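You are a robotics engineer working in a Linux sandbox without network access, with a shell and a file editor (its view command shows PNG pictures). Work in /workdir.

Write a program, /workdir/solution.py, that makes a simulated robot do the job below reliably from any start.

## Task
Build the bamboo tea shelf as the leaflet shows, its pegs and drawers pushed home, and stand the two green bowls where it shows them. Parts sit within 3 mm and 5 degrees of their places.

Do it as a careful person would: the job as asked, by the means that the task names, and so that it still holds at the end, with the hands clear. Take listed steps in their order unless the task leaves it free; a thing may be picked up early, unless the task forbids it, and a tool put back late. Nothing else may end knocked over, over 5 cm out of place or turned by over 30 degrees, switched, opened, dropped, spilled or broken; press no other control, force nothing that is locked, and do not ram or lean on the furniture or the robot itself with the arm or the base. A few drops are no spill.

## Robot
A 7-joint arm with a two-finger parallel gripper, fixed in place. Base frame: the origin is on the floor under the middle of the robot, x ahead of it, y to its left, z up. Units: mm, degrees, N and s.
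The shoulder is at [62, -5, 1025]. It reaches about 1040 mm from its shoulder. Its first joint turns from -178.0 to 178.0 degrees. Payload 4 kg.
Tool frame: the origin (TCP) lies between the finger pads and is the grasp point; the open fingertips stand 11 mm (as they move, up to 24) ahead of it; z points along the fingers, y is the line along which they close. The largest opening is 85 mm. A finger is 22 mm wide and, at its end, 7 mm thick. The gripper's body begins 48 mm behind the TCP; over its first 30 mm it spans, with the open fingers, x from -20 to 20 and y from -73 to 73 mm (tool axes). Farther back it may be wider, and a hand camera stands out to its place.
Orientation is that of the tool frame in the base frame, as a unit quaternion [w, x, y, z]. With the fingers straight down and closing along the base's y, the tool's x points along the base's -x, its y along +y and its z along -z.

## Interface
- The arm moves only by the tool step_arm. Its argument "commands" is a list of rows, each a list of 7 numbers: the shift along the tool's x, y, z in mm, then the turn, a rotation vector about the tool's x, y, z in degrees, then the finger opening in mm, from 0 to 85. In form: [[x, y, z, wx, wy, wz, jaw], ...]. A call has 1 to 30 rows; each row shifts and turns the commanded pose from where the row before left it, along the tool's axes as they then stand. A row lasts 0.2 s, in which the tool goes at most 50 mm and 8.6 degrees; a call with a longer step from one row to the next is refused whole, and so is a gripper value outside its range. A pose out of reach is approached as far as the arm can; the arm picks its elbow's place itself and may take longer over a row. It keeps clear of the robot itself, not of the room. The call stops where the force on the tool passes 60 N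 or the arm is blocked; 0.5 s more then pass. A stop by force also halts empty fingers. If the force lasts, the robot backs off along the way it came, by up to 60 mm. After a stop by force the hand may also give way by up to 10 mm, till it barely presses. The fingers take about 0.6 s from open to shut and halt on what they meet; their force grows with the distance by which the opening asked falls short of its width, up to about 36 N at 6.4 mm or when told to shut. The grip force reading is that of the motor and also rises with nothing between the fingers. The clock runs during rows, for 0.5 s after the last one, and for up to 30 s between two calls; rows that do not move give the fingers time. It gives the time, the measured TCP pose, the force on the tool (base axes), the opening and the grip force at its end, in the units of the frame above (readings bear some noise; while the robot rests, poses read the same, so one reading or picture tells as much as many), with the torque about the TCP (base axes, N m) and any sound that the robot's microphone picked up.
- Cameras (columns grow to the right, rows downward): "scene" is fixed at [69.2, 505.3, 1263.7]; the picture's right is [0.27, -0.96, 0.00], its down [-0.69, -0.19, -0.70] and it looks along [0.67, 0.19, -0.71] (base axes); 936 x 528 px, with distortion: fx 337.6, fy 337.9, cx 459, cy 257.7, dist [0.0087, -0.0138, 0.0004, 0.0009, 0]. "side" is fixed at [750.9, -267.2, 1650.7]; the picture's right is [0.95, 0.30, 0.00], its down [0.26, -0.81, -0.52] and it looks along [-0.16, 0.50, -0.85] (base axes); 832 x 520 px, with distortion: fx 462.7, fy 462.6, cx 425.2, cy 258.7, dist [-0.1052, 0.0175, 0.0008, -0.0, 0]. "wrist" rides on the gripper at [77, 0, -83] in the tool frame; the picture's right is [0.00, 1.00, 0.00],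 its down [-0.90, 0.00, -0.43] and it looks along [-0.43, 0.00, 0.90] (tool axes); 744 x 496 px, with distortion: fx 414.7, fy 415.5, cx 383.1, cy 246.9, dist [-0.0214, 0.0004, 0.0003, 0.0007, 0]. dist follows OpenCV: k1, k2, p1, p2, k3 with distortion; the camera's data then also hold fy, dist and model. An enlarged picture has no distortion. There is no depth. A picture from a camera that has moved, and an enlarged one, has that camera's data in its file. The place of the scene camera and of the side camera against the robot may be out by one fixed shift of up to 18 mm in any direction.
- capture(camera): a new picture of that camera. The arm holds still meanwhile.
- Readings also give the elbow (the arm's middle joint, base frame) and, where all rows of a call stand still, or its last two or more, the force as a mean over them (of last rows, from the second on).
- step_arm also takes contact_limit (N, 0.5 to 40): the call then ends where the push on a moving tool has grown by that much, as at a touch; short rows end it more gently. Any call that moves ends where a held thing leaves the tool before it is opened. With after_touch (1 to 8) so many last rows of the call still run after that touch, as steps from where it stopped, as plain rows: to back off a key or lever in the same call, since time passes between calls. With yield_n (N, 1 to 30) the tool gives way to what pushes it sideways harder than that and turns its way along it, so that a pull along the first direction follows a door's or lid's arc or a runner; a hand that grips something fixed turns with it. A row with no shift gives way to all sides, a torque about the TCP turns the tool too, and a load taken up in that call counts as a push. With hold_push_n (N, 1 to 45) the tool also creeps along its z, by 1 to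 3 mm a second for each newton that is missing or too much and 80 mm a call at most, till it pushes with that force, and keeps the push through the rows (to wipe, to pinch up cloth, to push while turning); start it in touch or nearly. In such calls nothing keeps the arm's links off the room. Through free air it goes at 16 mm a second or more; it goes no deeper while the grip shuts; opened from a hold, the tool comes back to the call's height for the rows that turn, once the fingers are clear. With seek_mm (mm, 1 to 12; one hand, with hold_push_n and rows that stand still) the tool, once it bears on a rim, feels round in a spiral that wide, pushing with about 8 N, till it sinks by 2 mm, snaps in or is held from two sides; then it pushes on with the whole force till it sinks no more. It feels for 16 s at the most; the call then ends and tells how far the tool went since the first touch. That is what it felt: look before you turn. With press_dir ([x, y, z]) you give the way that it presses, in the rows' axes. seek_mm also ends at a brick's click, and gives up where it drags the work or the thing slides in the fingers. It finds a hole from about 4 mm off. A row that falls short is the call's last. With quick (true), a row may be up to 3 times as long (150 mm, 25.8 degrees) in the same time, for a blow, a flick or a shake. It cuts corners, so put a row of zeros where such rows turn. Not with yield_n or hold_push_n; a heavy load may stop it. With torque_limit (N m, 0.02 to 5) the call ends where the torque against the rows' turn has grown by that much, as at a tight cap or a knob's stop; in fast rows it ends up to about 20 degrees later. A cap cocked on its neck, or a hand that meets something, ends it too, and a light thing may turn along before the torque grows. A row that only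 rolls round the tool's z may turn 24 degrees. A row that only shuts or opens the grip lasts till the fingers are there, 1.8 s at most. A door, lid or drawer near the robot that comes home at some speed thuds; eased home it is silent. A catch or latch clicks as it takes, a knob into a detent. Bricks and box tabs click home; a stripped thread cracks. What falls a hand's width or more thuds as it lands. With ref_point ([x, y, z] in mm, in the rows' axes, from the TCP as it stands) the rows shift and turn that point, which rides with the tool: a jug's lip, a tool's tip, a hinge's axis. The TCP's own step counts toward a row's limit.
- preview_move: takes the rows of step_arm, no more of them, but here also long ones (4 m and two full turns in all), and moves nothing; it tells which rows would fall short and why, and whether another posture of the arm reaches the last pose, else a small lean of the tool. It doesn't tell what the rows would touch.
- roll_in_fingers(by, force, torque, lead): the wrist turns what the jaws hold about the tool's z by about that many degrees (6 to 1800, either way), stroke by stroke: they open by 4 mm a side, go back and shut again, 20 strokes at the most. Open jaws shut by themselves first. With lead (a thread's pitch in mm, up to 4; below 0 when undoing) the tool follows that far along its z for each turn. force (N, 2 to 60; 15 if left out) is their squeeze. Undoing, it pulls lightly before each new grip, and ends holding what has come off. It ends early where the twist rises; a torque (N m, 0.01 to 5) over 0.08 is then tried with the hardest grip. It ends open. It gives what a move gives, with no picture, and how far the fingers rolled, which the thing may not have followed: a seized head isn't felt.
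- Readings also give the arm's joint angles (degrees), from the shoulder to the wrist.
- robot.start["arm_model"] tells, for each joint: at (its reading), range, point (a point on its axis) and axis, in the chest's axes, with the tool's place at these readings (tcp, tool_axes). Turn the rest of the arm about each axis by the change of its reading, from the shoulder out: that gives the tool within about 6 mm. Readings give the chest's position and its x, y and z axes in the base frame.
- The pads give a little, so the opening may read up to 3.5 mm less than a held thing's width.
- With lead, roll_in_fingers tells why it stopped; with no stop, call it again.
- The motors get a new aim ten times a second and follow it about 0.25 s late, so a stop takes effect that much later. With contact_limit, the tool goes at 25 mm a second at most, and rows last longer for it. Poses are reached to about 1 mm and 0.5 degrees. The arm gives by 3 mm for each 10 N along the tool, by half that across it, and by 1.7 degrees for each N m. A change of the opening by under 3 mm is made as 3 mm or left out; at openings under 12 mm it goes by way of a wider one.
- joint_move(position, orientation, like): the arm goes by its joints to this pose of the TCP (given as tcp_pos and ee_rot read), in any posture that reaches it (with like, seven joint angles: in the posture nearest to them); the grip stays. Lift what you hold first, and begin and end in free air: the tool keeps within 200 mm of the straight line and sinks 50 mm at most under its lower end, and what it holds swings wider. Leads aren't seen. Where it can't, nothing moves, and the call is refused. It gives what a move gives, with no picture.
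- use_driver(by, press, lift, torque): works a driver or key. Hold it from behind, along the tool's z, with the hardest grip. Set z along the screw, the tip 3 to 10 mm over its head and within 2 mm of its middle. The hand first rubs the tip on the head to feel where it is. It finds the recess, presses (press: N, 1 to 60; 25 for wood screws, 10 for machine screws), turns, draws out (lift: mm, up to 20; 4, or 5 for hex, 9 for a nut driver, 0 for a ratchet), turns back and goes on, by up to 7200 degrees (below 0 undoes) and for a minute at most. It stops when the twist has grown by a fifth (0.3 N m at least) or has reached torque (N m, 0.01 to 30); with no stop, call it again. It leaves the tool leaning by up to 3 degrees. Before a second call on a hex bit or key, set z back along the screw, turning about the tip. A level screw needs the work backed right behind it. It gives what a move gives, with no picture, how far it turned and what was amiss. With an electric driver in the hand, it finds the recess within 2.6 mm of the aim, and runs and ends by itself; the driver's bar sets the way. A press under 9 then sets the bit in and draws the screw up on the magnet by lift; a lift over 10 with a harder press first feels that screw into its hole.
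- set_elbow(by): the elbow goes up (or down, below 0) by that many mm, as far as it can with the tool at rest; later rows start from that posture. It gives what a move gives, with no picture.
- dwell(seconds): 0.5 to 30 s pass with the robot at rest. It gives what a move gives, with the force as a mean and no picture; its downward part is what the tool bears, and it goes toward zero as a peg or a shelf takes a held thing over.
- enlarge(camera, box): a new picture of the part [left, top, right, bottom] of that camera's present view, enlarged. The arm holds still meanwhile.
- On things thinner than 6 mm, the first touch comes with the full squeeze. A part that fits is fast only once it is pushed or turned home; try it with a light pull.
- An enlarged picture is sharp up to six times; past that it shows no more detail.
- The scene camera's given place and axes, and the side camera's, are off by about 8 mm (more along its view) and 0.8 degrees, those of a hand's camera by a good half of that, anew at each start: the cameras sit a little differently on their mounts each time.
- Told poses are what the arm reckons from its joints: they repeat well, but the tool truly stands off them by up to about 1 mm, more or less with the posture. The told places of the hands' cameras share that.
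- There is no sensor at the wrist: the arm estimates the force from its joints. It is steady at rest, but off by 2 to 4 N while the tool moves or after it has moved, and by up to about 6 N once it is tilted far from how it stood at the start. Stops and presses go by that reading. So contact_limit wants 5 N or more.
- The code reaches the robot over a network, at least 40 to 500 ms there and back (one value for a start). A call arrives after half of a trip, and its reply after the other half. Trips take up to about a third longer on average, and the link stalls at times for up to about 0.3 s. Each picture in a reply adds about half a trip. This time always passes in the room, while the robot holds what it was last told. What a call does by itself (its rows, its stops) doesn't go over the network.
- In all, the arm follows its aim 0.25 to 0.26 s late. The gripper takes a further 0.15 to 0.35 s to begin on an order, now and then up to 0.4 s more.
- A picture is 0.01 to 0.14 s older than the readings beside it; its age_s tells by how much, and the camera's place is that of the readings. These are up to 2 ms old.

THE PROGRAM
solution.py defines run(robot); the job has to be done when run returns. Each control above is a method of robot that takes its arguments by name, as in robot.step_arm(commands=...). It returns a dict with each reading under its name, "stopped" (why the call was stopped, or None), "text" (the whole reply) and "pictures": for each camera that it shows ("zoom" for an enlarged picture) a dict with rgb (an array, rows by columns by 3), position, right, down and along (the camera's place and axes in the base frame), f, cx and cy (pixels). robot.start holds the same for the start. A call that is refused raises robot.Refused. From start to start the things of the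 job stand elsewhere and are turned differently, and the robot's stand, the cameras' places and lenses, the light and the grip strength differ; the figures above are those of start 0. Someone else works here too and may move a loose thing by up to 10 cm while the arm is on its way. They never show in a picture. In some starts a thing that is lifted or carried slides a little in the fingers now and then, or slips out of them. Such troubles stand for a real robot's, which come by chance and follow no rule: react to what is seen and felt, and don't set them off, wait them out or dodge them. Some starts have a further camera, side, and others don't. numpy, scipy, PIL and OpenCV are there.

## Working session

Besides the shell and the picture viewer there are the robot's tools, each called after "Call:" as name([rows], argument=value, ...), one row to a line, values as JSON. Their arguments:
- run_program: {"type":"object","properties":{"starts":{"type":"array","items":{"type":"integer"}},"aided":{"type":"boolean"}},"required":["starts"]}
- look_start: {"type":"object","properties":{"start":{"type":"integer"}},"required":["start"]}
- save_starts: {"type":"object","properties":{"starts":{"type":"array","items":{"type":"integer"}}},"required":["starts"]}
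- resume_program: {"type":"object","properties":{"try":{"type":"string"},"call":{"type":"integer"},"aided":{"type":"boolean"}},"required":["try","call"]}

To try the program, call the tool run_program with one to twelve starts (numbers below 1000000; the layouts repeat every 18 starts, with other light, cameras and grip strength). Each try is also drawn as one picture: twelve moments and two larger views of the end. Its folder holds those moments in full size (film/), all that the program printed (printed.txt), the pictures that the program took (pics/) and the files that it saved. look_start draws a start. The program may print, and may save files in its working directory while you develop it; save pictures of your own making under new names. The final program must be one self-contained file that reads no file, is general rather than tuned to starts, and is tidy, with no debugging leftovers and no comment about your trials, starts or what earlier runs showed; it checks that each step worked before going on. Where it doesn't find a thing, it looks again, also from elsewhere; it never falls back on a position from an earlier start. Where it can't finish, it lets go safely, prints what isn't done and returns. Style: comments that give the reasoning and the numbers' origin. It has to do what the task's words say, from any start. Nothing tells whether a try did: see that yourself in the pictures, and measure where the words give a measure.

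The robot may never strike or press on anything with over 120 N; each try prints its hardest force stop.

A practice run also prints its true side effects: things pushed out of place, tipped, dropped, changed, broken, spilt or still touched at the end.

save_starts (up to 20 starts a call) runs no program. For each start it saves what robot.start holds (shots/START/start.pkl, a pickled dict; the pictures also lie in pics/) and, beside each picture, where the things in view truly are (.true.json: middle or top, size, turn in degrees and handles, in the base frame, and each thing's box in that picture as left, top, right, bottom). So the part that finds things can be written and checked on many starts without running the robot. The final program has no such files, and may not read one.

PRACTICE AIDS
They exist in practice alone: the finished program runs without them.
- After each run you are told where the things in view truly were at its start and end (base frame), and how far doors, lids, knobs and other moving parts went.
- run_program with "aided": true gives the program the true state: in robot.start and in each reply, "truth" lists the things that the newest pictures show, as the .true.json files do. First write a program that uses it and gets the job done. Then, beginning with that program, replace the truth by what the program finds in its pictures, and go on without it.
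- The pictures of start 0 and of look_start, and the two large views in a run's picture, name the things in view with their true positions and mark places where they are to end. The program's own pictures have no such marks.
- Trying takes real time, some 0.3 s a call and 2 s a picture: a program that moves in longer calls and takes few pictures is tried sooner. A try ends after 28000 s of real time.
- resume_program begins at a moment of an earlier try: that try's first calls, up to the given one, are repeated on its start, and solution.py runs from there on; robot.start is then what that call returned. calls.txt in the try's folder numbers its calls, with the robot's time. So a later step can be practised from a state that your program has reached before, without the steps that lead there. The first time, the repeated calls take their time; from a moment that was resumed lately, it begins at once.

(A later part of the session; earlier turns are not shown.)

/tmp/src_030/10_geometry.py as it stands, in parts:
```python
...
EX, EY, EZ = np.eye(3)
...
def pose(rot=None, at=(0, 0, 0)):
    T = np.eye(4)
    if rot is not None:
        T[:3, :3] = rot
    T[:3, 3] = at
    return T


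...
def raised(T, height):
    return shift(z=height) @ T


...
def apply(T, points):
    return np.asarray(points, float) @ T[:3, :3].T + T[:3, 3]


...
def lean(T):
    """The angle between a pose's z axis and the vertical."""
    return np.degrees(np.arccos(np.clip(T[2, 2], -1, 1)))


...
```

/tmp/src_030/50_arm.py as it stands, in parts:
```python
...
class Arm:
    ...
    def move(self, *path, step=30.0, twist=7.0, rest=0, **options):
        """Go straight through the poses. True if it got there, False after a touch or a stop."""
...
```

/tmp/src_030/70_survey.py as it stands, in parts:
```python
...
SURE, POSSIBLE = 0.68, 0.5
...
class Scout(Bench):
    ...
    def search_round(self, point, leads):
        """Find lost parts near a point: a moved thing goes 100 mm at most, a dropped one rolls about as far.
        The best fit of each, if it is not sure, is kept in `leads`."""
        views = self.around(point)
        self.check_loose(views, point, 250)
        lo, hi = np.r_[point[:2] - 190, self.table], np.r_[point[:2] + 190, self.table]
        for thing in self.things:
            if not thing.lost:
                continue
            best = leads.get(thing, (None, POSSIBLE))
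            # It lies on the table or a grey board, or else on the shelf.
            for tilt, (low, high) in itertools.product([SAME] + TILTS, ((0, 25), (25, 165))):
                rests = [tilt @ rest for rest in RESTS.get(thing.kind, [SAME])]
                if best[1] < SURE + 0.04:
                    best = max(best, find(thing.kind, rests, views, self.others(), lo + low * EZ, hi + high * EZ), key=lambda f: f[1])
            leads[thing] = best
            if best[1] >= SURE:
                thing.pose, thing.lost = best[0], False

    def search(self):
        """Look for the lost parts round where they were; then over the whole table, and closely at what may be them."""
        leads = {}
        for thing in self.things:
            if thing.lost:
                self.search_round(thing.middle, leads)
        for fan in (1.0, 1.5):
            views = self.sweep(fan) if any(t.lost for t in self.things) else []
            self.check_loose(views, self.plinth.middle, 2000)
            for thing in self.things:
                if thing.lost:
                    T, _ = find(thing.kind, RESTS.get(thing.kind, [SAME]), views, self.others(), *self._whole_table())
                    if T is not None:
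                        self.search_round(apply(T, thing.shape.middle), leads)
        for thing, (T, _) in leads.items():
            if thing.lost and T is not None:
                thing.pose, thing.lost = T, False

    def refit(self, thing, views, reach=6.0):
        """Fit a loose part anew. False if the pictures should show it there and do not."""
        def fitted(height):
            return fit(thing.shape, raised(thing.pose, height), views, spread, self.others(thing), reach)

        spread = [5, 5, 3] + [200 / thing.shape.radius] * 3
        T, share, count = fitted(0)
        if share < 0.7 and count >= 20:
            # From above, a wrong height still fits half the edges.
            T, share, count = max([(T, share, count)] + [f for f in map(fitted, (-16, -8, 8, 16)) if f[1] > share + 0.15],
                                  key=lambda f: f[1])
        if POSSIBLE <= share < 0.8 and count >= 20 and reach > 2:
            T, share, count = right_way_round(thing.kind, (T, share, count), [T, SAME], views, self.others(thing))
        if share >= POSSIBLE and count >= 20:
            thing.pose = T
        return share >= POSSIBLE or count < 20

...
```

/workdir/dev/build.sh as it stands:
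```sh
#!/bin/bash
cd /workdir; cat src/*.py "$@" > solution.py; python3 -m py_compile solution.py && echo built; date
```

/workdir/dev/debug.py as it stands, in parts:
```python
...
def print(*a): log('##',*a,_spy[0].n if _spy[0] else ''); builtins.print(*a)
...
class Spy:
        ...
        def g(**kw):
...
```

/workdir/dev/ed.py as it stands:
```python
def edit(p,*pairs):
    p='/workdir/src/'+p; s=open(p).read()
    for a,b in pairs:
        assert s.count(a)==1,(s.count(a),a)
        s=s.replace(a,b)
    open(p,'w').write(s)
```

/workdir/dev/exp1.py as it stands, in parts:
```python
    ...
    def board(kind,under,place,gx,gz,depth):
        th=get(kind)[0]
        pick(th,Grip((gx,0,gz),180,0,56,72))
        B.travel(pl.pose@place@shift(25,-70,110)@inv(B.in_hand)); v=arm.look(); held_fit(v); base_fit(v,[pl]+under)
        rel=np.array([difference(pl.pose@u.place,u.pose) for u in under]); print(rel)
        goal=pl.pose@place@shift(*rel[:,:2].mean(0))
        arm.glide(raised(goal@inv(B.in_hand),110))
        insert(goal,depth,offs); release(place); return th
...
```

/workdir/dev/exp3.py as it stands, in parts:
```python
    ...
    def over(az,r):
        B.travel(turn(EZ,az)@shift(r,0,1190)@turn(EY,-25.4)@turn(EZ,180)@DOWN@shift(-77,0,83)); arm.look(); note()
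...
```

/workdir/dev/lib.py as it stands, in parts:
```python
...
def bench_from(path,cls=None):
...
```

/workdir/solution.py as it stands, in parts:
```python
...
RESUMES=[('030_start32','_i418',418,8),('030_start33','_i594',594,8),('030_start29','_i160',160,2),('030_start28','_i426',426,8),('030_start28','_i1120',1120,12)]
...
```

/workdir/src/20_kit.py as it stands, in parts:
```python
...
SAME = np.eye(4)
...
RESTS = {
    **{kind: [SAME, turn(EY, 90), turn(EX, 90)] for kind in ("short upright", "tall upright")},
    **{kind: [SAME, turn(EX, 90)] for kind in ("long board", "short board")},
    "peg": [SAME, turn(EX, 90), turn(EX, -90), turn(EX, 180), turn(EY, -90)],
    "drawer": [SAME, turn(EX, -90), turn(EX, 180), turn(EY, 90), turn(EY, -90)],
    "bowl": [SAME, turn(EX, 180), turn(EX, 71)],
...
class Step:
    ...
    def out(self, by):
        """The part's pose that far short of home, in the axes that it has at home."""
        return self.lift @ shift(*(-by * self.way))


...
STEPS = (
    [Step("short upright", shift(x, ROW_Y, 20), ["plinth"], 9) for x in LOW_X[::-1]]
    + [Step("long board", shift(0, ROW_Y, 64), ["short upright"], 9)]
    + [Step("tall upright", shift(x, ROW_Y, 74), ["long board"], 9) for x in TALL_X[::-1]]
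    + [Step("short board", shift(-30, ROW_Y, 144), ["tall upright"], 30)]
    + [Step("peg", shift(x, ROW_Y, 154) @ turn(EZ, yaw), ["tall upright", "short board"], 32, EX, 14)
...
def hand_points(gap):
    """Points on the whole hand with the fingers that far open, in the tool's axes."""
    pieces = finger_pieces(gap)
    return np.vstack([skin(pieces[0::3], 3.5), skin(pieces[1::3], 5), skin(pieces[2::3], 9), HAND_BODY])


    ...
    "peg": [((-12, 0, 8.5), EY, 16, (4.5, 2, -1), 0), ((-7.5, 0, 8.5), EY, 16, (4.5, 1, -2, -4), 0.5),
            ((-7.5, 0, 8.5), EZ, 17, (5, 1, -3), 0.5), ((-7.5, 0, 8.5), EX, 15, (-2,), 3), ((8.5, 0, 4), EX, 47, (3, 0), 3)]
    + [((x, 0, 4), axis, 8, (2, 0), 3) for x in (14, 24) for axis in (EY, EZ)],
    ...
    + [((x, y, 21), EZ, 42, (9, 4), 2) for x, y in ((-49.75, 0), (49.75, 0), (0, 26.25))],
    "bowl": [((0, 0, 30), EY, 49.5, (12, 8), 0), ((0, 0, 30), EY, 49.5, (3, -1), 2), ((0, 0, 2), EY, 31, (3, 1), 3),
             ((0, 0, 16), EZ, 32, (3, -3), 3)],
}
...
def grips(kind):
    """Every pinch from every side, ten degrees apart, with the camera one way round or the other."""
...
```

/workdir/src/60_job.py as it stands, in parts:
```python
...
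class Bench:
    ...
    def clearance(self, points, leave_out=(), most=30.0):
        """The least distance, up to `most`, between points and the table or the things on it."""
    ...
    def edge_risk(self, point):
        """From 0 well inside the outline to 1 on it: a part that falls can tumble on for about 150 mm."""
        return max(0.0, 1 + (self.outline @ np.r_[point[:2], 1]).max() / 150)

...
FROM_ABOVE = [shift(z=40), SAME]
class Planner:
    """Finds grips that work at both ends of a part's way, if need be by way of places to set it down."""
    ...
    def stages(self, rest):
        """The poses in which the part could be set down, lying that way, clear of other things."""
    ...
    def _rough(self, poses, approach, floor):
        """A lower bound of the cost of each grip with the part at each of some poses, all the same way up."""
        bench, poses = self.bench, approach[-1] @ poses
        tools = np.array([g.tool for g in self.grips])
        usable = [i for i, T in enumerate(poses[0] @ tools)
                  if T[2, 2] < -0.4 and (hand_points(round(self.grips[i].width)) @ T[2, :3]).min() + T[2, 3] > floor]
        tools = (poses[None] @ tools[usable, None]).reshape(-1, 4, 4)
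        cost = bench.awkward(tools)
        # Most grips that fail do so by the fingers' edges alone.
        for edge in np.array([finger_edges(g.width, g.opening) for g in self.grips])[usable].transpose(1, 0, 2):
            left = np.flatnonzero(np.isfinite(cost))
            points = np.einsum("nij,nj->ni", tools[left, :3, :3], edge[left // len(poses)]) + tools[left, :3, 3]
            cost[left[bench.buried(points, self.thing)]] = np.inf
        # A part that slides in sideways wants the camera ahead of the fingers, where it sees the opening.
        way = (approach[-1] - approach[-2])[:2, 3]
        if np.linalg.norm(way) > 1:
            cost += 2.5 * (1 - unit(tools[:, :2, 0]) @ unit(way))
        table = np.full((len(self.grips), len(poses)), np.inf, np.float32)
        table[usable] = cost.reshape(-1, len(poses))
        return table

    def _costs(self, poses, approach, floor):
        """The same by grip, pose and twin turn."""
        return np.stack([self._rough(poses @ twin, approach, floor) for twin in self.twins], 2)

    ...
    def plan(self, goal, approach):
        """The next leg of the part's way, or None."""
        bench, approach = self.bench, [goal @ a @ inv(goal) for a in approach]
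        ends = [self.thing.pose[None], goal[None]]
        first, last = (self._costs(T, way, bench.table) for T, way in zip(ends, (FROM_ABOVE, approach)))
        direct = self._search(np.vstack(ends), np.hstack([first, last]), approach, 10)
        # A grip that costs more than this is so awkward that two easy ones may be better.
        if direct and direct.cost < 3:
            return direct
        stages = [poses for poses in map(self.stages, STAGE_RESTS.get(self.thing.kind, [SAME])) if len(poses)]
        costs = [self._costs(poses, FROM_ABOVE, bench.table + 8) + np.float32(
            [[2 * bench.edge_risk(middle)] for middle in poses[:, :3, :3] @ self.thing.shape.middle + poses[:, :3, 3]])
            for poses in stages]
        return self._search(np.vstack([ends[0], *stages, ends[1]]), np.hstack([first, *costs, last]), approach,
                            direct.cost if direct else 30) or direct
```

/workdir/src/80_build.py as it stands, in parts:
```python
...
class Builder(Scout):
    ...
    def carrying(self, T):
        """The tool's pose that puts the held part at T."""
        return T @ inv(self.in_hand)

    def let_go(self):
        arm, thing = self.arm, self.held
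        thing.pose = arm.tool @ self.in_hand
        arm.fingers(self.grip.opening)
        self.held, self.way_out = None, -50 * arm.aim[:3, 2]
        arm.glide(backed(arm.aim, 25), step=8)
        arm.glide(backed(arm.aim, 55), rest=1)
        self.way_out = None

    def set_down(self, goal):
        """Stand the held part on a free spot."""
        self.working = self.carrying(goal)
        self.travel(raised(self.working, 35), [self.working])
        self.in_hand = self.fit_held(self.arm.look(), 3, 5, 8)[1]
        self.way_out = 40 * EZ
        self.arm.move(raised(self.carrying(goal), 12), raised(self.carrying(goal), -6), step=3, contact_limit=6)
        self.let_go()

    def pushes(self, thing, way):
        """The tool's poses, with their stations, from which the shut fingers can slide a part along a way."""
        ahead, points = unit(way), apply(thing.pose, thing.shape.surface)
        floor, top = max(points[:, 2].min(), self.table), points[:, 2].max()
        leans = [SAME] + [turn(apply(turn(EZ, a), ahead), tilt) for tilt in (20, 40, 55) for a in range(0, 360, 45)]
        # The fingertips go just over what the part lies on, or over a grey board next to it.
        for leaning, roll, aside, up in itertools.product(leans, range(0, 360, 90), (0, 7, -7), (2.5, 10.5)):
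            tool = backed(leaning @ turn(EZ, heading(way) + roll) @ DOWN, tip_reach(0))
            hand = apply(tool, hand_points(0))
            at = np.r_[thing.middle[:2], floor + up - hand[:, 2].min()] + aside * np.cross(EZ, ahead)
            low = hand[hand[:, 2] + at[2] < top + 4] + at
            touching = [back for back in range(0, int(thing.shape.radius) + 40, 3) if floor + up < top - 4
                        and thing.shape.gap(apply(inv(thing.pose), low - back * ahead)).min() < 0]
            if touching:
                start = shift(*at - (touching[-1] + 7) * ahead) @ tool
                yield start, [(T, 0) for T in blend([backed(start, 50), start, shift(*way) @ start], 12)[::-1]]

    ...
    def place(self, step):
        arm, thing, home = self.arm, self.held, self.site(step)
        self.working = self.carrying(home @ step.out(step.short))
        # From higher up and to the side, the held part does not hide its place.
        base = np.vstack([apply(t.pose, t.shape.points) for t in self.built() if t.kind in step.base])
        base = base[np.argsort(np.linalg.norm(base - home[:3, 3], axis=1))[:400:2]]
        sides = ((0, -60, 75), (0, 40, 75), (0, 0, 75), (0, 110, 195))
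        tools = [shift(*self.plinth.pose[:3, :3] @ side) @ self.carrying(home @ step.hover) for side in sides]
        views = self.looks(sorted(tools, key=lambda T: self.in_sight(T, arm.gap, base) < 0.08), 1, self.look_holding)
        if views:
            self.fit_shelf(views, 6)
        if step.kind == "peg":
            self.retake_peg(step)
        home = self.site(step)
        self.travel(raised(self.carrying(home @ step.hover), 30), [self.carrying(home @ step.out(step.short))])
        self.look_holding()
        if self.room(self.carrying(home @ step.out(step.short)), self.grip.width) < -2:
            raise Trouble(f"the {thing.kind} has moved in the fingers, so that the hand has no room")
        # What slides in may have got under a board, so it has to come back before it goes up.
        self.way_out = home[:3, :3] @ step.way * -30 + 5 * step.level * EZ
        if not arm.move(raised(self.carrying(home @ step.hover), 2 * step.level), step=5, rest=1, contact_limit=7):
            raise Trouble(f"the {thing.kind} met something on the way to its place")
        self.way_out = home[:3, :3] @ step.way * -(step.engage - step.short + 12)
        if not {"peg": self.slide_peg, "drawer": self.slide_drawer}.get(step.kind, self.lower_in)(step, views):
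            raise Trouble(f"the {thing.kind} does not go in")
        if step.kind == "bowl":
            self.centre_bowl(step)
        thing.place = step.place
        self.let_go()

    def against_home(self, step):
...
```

Call:
resume_program(try="030_start32", call=418, aided=true)

```text
start 32: the program ran to its end; ended at 1165 s after 362 calls; force stops 0; side effects: none; picture: runs/031_start32/film.png
truly, at the start (base frame, mm): shelf plinth middle [511.0, -201.0, 745.0], turned -91.0 degrees; short upright middle [488.0, 120.0, 770.0], turned -90.0 degrees; short upright middle [488.0, 74.0, 770.0], turned -90.0 degrees; short upright middle [488.0, 28.0, 770.0], turned -90.0 degrees; tall upright middle [488.0, 212.0, 793.0], turned -90.0 degrees; tall upright middle [488.0, 166.0, 793.0], turned -90.0 degrees; long shelf board middle [478.0, -403.0, 751.0], turned 0.0 degrees; short shelf board middle [433.0, -491.0, 751.0], turned 0.0 degrees; locking peg middle [338.0, 155.0, 746.0], turned -147.0 degrees; small tea drawer middle [338.0, -608.0, 759.0], turned -17.0 degrees; locking peg middle [379.0, -46.0, 738.0], turned 53.0 degrees; small tea drawer middle [742.0, -474.0, 751.0], turned 84.0 degrees; celadon tea bowl middle [560.0, 143.0, 754.0], turned 101.0 degrees; celadon tea bowl middle [641.0, 43.0, 746.0], turned -24.0 degrees; second shelf parts board middle [478.0, -495.0, 738.0], turned -90.0 degrees
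truly, at the end (base frame, mm): shelf plinth middle [511.0, -201.0, 745.0], turned -91.0 degrees; short upright middle [520.0, -202.0, 772.0], turned -91.0 degrees; short upright middle [517.0, -317.0, 772.0], turned -92.0 degrees; short upright middle [523.0, -87.0, 772.0], turned 88.0 degrees; tall upright middle [522.0, -112.0, 849.0], turned 88.0 degrees; tall upright middle [519.0, -232.0, 849.0], turned 88.0 degrees; long shelf board middle [520.0, -202.0, 799.0], turned -91.0 degrees; short shelf board middle [520.0, -172.0, 879.0], turned -92.0 degrees; locking peg middle [518.0, -229.0, 893.0], turned 88.0 degrees; small tea drawer middle [338.0, -608.0, 759.0], turned -17.0 degrees; locking peg middle [522.0, -114.0, 892.0], turned -92.0 degrees; small tea drawer middle [742.0, -474.0, 751.0], turned 84.0 degrees; celadon tea bowl middle [560.0, 143.0, 754.0], turned 101.0 degrees; celadon tea bowl middle [641.0, 43.0, 746.0], turned -24.0 degrees; shelf leaflet middle [789.0, -151.0, 863.0], turned -91.0 degrees; first shelf parts board middle [478.0, 120.0, 739.0], turned -90.0 degrees
Trouble: no peg can be taken as it lies.
Trouble: no peg can be taken as it lies.
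Trouble: no peg could be taken.
```

Call:
resume_program(try="030_start29", call=160, aided=true)

```text
start 29: the program ran to its end; ended at 395 s after 77 calls; force stops 0; side effects: none; picture: runs/032_start29/film.png
truly, at the start (base frame, mm): shelf plinth middle [519.0, -74.0, 745.0], turned -87.0 degrees; short upright middle [488.0, 220.0, 770.0], turned -90.0 degrees; short upright middle [488.0, 174.0, 770.0], turned -90.0 degrees; short upright middle [488.0, 128.0, 770.0], turned -90.0 degrees; tall upright middle [488.0, 312.0, 793.0], turned -90.0 degrees; tall upright middle [488.0, 266.0, 793.0], turned -90.0 degrees; long shelf board middle [435.0, -304.0, 751.0], turned 7.0 degrees; short shelf board middle [401.0, -397.0, 751.0], turned 7.0 degrees; locking peg middle [333.0, 241.0, 746.0], turned 124.0 degrees; small tea drawer middle [441.0, -543.0, 758.0], turned -19.0 degrees; locking peg middle [380.0, 115.0, 746.0], turned 65.0 degrees; small tea drawer middle [678.0, -478.0, 751.0], turned 88.0 degrees; celadon tea bowl middle [705.0, 282.0, 746.0], turned 15.0 degrees; celadon tea bowl middle [568.0, 221.0, 754.0], turned -18.0 degrees; second shelf parts board middle [446.0, -395.0, 738.0], turned -83.0 degrees
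truly, at the end (base frame, mm): shelf plinth middle [519.0, -74.0, 745.0], turned -86.0 degrees; short upright middle [529.0, -73.0, 772.0], turned 94.0 degrees; short upright middle [536.0, -188.0, 772.0], turned -87.0 degrees; short upright middle [521.0, 42.0, 772.0], turned 94.0 degrees; tall upright middle [488.0, 312.0, 793.0], turned -90.0 degrees; tall upright middle [488.0, 266.0, 793.0], turned -90.0 degrees; long shelf board middle [435.0, -304.0, 751.0], turned 7.0 degrees; short shelf board middle [401.0, -397.0, 751.0], turned 7.0 degrees; locking peg middle [333.0, 241.0, 746.0], turned 124.0 degrees; small tea drawer middle [441.0, -543.0, 758.0], turned -19.0 degrees; locking peg middle [380.0, 115.0, 746.0], turned 65.0 degrees; small tea drawer middle [678.0, -478.0, 751.0], turned 88.0 degrees; celadon tea bowl middle [705.0, 282.0, 746.0], turned 15.0 degrees; celadon tea bowl middle [568.0, 221.0, 754.0], turned -18.0 degrees; first shelf parts board middle [478.0, 220.0, 739.0], turned -90.0 degrees; shelf leaflet middle [788.0, -15.0, 863.0], turned -82.0 degrees
Trouble: no short upright can be taken as it lies.
```

Call:
resume_program(try="030_start33", call=594, aided=true)

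```text
start 33: the program ran to its end; ended at 1104 s after 124 calls; force stops 0; side effects: none; picture: runs/033_start33/film.png
truly, at the start (base frame, mm): shelf plinth middle [490.0, 309.0, 745.0], turned -43.0 degrees; short upright middle [260.0, 501.0, 770.0], turned -45.0 degrees; short upright middle [293.0, 468.0, 770.0], turned -45.0 degrees; short upright middle [325.0, 436.0, 770.0], turned -45.0 degrees; tall upright middle [195.0, 566.0, 793.0], turned -45.0 degrees; tall upright middle [228.0, 533.0, 793.0], turned -45.0 degrees; long shelf board middle [645.0, 126.0, 751.0], turned 42.0 degrees; short shelf board middle [670.0, 31.0, 751.0], turned 42.0 degrees; locking peg middle [209.0, 451.0, 746.0], turned -13.0 degrees; small tea drawer middle [720.0, -117.0, 759.0], turned 118.0 degrees; locking peg middle [196.0, 372.0, 746.0], turned -129.0 degrees; small tea drawer middle [857.0, 140.0, 757.0], turned -131.0 degrees; celadon tea bowl middle [287.0, 605.0, 754.0], turned -45.0 degrees; celadon tea bowl middle [426.0, 615.0, 746.0], turned 31.0 degrees
truly, at the end (base frame, mm): shelf plinth middle [490.0, 309.0, 745.0], turned -43.0 degrees; short upright middle [581.0, 238.0, 772.0], turned 137.0 degrees; short upright middle [497.0, 317.0, 772.0], turned 137.0 degrees; short upright middle [413.0, 396.0, 772.0], turned 137.0 degrees; tall upright middle [519.0, 297.0, 849.0], turned -43.0 degrees; tall upright middle [431.0, 379.0, 850.0], turned -43.0 degrees; long shelf board middle [497.0, 318.0, 799.0], turned -43.0 degrees; short shelf board middle [475.0, 339.0, 879.0], turned 137.0 degrees; locking peg middle [517.0, 300.0, 892.0], turned 137.0 degrees; small tea drawer middle [720.0, -117.0, 759.0],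 turned 118.0 degrees; locking peg middle [433.0, 377.0, 893.0], turned -43.0 degrees; small tea drawer middle [857.0, 140.0, 757.0], turned -131.0 degrees; celadon tea bowl middle [287.0, 605.0, 754.0], turned -45.0 degrees; celadon tea bowl middle [426.0, 615.0, 746.0], turned 31.0 degrees; shelf leaflet middle [713.0, 503.0, 863.0], turned -51.0 degrees; first shelf parts board middle [253.0, 494.0, 739.0], turned -45.0 degrees
Trouble: no peg can be taken as it lies.
Trouble: no peg can be taken as it lies.
```

```bash
cd /workdir; for d in 031_start32 032_start29 033_start33; do echo == $d; grep -E "DROP|##|SEARCH|PICK|STEP|FOLLOW|PUT|MEASURE|PUSH|heard" runs/$d/log.txt | cut -c1-170 | head -44; done
```

```text
== 031_start32
STEP 8 peg 418 t 312
## Trouble: no peg can be taken as it lies. 418
  SEARCH 440 [('peg', np.float64(0.82), (array([488., -46., 736.]), 92))]
STEP 8 peg 440 t 335
  PUSH OUT peg [-155.  -26.    6.] True 446
## Trouble: no peg can be taken as it lies. 446
  SEARCH 468 [('peg', np.float64(0.82), (array([477., -44., 738.]), 89))]
STEP 8 peg 468 t 374
  PICK peg [477. -44. 738.] cost 17.1 grip [  8. -18.   7.] 47 [-0.   0.2  1. ] lean 9 10 468
  PICK peg [569.  56. 743.] cost 14.3 grip [ -8. -23.   8.] 17 [-1.  0.  0.] lean 3 0 491
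  PICK peg [569.  57. 744.] cost 15.4 grip [ -8. -23.   8.] 17 [-1.  0.  0.] lean 3 0 513
  PICK peg [570.  55. 743.] cost 15.5 grip [ -8. -23.   8.] 17 [-1.  0.  0.] lean 3 0 536
  PICK peg [570.  56. 744.] cost 15.4 grip [ -8. -23.   8.] 17 [-1.  0.  0.] lean 3 0 559
  PICK peg [569.  56. 744.] cost 13.9 grip [ 10. -21.   8.] 17 [ 0.8  0.6 -0. ] lean 40 50 582
## Trouble: no peg could be taken. 605
STEP 8 peg 615 t 553
  PICK peg [394.  56. 758.] cost 8.2 grip [16. -0.  8.] 17 [-0. -1.  0.] lean 3 0 615
  PICK peg [570.  56. 758.] cost 8.1 grip [16. -0.  8.] 17 [-0. -1.  0.] lean 3 0 638
  PICK peg [570.  55. 758.] cost 8.1 grip [16.  0.  9.] 16 [ 0.  0. -1.] lean 3 0 660
  PICK peg [570.  55. 760.] cost 7.2 grip [14.  0. 27.] 16 [-0.6  0.   0.8] lean 40 50 682
  PICK peg [570.  56. 745.] cost 0.3 grip [-12.   0.  28.] 16 [ 1. -0.  0.] lean 3 0 705
   MEASURE peg [-15.7   0.8  -0.1   0.4   0.8   0.1]
   MEASURE peg [-0.5  0.5 -0.4  0.9  0.9 -0.2]
== 032_start29
STEP 2 short upright 160 t 106
## Trouble: no short upright can be taken as it lies. 160
  SEARCH 183 [('short upright', np.float64(0.92), (array([403.,  31., 759.]), 90))]
   MEASURE short upright [ 0.2  0.2  0.1  0.2 -0.2 -0.2]
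   MEASURE short upright [ 0.1  0.3 -0.1  0.  -0.1  0.4]
STEP 2 short upright 183 t 125
  PICK short upright [403.  31. 759.] cost 13.0 grip [17. 10. 22.] 62 [-0.5  0.9  0. ] lean 60 30 183
  PICK short upright [ 536. -461.  744.] cost 4.3 grip [-22.   0.  45.] 56 [ 0.5 -0.   0.9] lean 30 60 204
   MEASURE short upright [-0.  -0.2  0.5 -0.1 -0.7 -0.3]
== 033_start33
STEP 8 peg 594 t 375
## Trouble: no peg can be taken as it lies. 594
  SEARCH 616 [('peg', np.float64(0.82), (array([390., 422., 739.]), 2))]
STEP 8 peg 616 t 393
  PUSH OUT peg [-150.   12.    9.] True 622
## Trouble: no peg can be taken as it lies. 622
  SEARCH 644 [('peg', np.float64(0.84), (array([452., 472., 738.]), 1))]
STEP 8 peg 644 t 427
  PICK peg [452. 472. 738.] cost 2.6 grip [-3.  0. 36.] 16 [ 1.   0.  -0.2] lean 10 10 644
   MEASURE peg [-13.   -0.3  -0.3  -0.2   0.5  -0.1]
   MEASURE peg [-0.2 -0.2 -0.3 -0.3  0.6  0.2]
```

```bash
cd /workdir && python3 - <<'E'
exec(open('/workdir/dev/ed.py').read())
edit('60_job.py',
('''        usable = [i for i, T in enumerate(poses[0] @ tools)
                  if T[2, 2] < -0.4 and (hand_points(round(self.grips[i].width)) @ T[2, :3]).min() + T[2, 3] > floor]
''','''        usable = [i for i, (g, T) in enumerate(zip(self.grips, poses[0] @ tools)) if T[2, 2] < -0.4 and all(
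            (hand_points(round(gap)) @ T[2, :3]).min() + T[2, 3] > floor for gap in (g.width, g.opening))]
'''),
('''        costs = [self._costs(poses, FROM_ABOVE, bench.table + 8) + np.float32(
            [[2 * bench.edge_risk(middle)] for middle in poses[:, :3, :3] @ self.thing.shape.middle + poses[:, :3, 3]])
            for poses in stages]
''','''        # The part will not lie just as planned, so there the hand keeps 2 mm over the 8 mm board.
        costs = [self._costs(poses, FROM_ABOVE, bench.table + 10)
                 + np.float32([[2 * bench.edge_risk(apply(T, self.thing.shape.middle))] for T in poses]) for poses in stages]
'''))
edit('80_build.py',
('''        self.arm.move(raised(self.carrying(goal), 12), raised(self.carrying(goal), -6), step=3, contact_limit=6)
        self.let_go()
''','''        self.arm.move(raised(self.carrying(goal), 12), raised(self.carrying(goal), -6), step=3, contact_limit=6)
        self.let_go(goal)
'''),
('''    def let_go(self):
        arm, thing = self.arm, self.held
        thing.pose = arm.tool @ self.in_hand
''','''    def let_go(self, T):
        arm, self.held.pose = self.arm, T
'''),
('''        thing.place = step.place
        self.let_go()
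''','''        thing.place = step.place
        self.let_go(arm.tool @ self.in_hand)
'''))
edit('70_survey.py',
('''        if share >= POSSIBLE and count >= 20:
            thing.pose = T
''','''        if share >= POSSIBLE and count >= 20:
            self.found_at(thing, T)
'''),
('''            if best[1] >= SURE:
                thing.pose, thing.lost = best[0], False
''','''            if best[1] >= SURE:
                self.found_at(thing, best[0])
'''),
('''            if thing.lost and T is not None:
                thing.pose, thing.lost = T, False

''','''            if thing.lost and T is not None:
                self.found_at(thing, T)

    def found_at(self, thing, T):
        """Pictures may put a part up to 4 mm into what it lies on, whose own height is good to 1 mm."""
        poses = [raised(T, height) for height in np.arange(0, 3.1, 0.5)]
        thing.pose = next((P for P in poses if self.clearance(apply(P, thing.shape.corners), (thing,)) > -1), T)
        thing.lost = False

'''))
E
cat > dev/cover2.py <<'E'
"""follow whole chains from each rest on a free spot"""
exec(open('/workdir/dev/lib.py').read())
import time
D=sys.argv[1]; rng=np.random.default_rng(1)
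for k in map(int,sys.argv[2:]):
    B=bench_from(f'/workdir/runs/{D}/state{k}.pkl'); step=STEPS[k]; goal=B.plinth.pose@step.place
    th=[t for t in B.things if t.kind==step.kind and t.place is None][0]
    for r,rest in enumerate(RESTS.get(step.kind,[SAME])):
        if r==0 and step.kind!='bowl': continue
        S=Planner(B,th).stages(rest); th.pose=S[rng.integers(len(S))]; t0=time.time(); out=[]
        for _ in range(6):
            p=Planner(B,th).plan(goal,step.approach)
            if p is None: out.append('None'); break
            out.append(f'{p.cost:.1f} w{p.grip.width} {180-lean(p.start@p.grip.tool):.0f}/{180-lean(p.goal@p.grip.tool):.0f}')
            if p.last: break
            th.pose=p.goal
        print(k,step.kind,'up',np.round(rest[2,:3],1)+0,round(time.time()-t0),'s',' | '.join(out),flush=True)
E
(timeout 570 python3 dev/cover2.py 029_start34 2 3 5 6 8 > /tmp/c1.txt 2>&1 & timeout 570 python3 dev/cover2.py 029_start34 11 10 > /tmp/c2.txt 2>&1; wait); cat /tmp/c1.txt /tmp/c2.txt
```

```text
2 short upright up [-1.  0.  0.] 2 s None
2 short upright up [0. 1. 0.] 2 s None
3 long board up [0. 1. 0.] 1 s None
5 tall upright up [-1.  0.  0.] 2 s None
5 tall upright up [0. 1. 0.] 3 s None
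6 short board up [0. 1. 0.] 1 s None
8 peg up [0. 1. 0.] 17 s 16.1 w8 30/60 | 7.5 w16 0/0 | 5.9 w16 50/40 | 0.0 w16 0/0
8 peg up [ 0. -1.  0.] 30 s 17.0 w17 0/0 | 14.8 w8 30/60 | 7.5 w16 0/0 | 5.9 w16 50/40 | 0.0 w16 0/0
8 peg up [ 0.  0. -1.] 15 s 12.1 w16 60/30 | 5.9 w16 50/40 | 0.0 w16 0/0
8 peg up [1. 0. 0.] 10 s 5.8 w16 40/50 | 0.0 w16 0/0
11 bowl up [0. 0. 1.] 2 s 0.0 w49.5 0/0
11 bowl up [ 0.  0. -1.] 35 s None
11 bowl up [0.  0.9 0.3] 3 s 1.6 w49.5 31/40
10 drawer up [ 0. -1.  0.] 44 s 6.8 w14 0/0 | 5.2 w14 50/40 | 0.7 w3.5 0/0
10 drawer up [ 0.  0. -1.] 23 s 9.2 w56 30/60 | 4.2 w5 50/40 | 0.7 w3.5 0/0
10 drawer up [-1.  0.  0.] 23 s 5.8 w56 0/0 | 4.4 w5 40/50 | 0.7 w3.5 0/0
10 drawer up [1. 0. 0.] 22 s 6.0 w56 0/0 | 4.2 w5 50/40 | 0.7 w3.5 0/0
```

```bash
cd /workdir && python3 - <<'E'
exec(open('/workdir/dev/ed.py').read())
edit('20_kit.py',
('''EZ, 17, (5, 1, -3), 0.5)''','''EZ, 17, (5, 1, -2, -4.5), 0.5)'''),
('''((0, 0, 2), EY, 31, (3, 1), 3),
             ((0, 0, 16), EZ, 32, (3, -3), 3)],''','''((0, 0, 2), EY, 31, (3, 1), 3),
             ((0, 0, 4), EY, 35, (4, 1), 3), ((0, 0, 16), EZ, 32, (3, -3), 3)],'''))
edit('80_build.py',
('''        # The fingertips go just over what the part lies on, or over a grey board next to it.
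        for leaning, roll, aside, up in itertools.product(leans, range(0, 360, 90), (0, 7, -7), (2.5, 10.5)):
''','''        # The fingertips go just over what the part lies on, or over a grey board next to it. What stands on
        # its edge is to be tipped over.
        heights = (2.5, 10.5) if top - floor < 50 else (top - floor - 15,)
        for leaning, roll, aside, up in itertools.product(leans, range(0, 360, 90), (0, 7, -7), heights):
'''))
E
(timeout 570 python3 dev/cover2.py 030_start34 2 5 8 > /tmp/c1.txt 2>&1 & timeout 570 python3 dev/cover2.py 030_start30 11 2 5 8 > /tmp/c2.txt 2>&1; wait); cat /tmp/c1.txt /tmp/c2.txt
```

```text
2 short upright up [-1.  0.  0.] 1 s 4.8 w56 30/60
2 short upright up [0. 1. 0.] 7 s None
5 tall upright up [-1.  0.  0.] 1 s 4.3 w56 30/60
5 tall upright up [0. 1. 0.] 6 s 8.8 w10 60/30
8 peg up [0. 1. 0.] 18 s 14.5 w17 0/0 | 12.6 w17 60/30 | 5.9 w16 40/50 | 0.0 w16 0/0
8 peg up [ 0. -1.  0.] 11 s 13.4 w17 50/40 | 5.8 w16 40/50 | 0.0 w16 0/0
8 peg up [ 0.  0. -1.] 11 s 12.4 w16 50/40 | 5.9 w16 50/40 | 0.0 w16 0/0
8 peg up [1. 0. 0.] 12 s 7.5 w16 0/0 | 5.9 w16 50/40 | 0.0 w16 0/0
11 bowl up [0. 0. 1.] 2 s 0.0 w49.5 0/0
11 bowl up [ 0.  0. -1.] 36 s 11.0 w35 50/59 | 2.2 w49.5 41/30
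11 bowl up [0.  0.9 0.3] 38 s 3.8 w49.5 9/9 | 2.2 w49.5 41/30
2 short upright up [-1.  0.  0.] 1 s 4.4 w56 40/50
2 short upright up [0. 1. 0.] 1 s 5.4 w10 60/30
5 tall upright up [-1.  0.  0.] 1 s 4.7 w56 30/60
5 tall upright up [0. 1. 0.] 0 s None
8 peg up [0. 1. 0.] 12 s 19.0 w47 10/10 | 14.0 w17 50/40 | 6.8 w16 40/50 | 0.0 w16 0/0
8 peg up [ 0. -1.  0.] 12 s 16.3 w17 0/0 | 13.9 w17 50/40 | 6.5 w16 40/50 | 0.0 w16 0/0
8 peg up [ 0.  0. -1.] 12 s 14.9 w16 0/0 | 13.3 w16 50/40 | 6.4 w16 40/50 | 0.0 w16 0/0
8 peg up [1. 0. 0.] 4 s 6.5 w16 40/50 | 0.0 w16 0/0
```

```bash
cd /workdir && cat > dev/resume.py <<'E'
RESUME=None; RESUMES=[]
DROP_STEPS,N_DROPS,DROP_RANGE=range(13),5,(0.1,0.85)
E
dev/build.sh dev/debug.py dev/resume.py dev/exp5.py dev/exp6.py; rm -rf /tmp/src_034; cp -r src /tmp/src_034
```

```text
built
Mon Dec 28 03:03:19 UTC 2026
```

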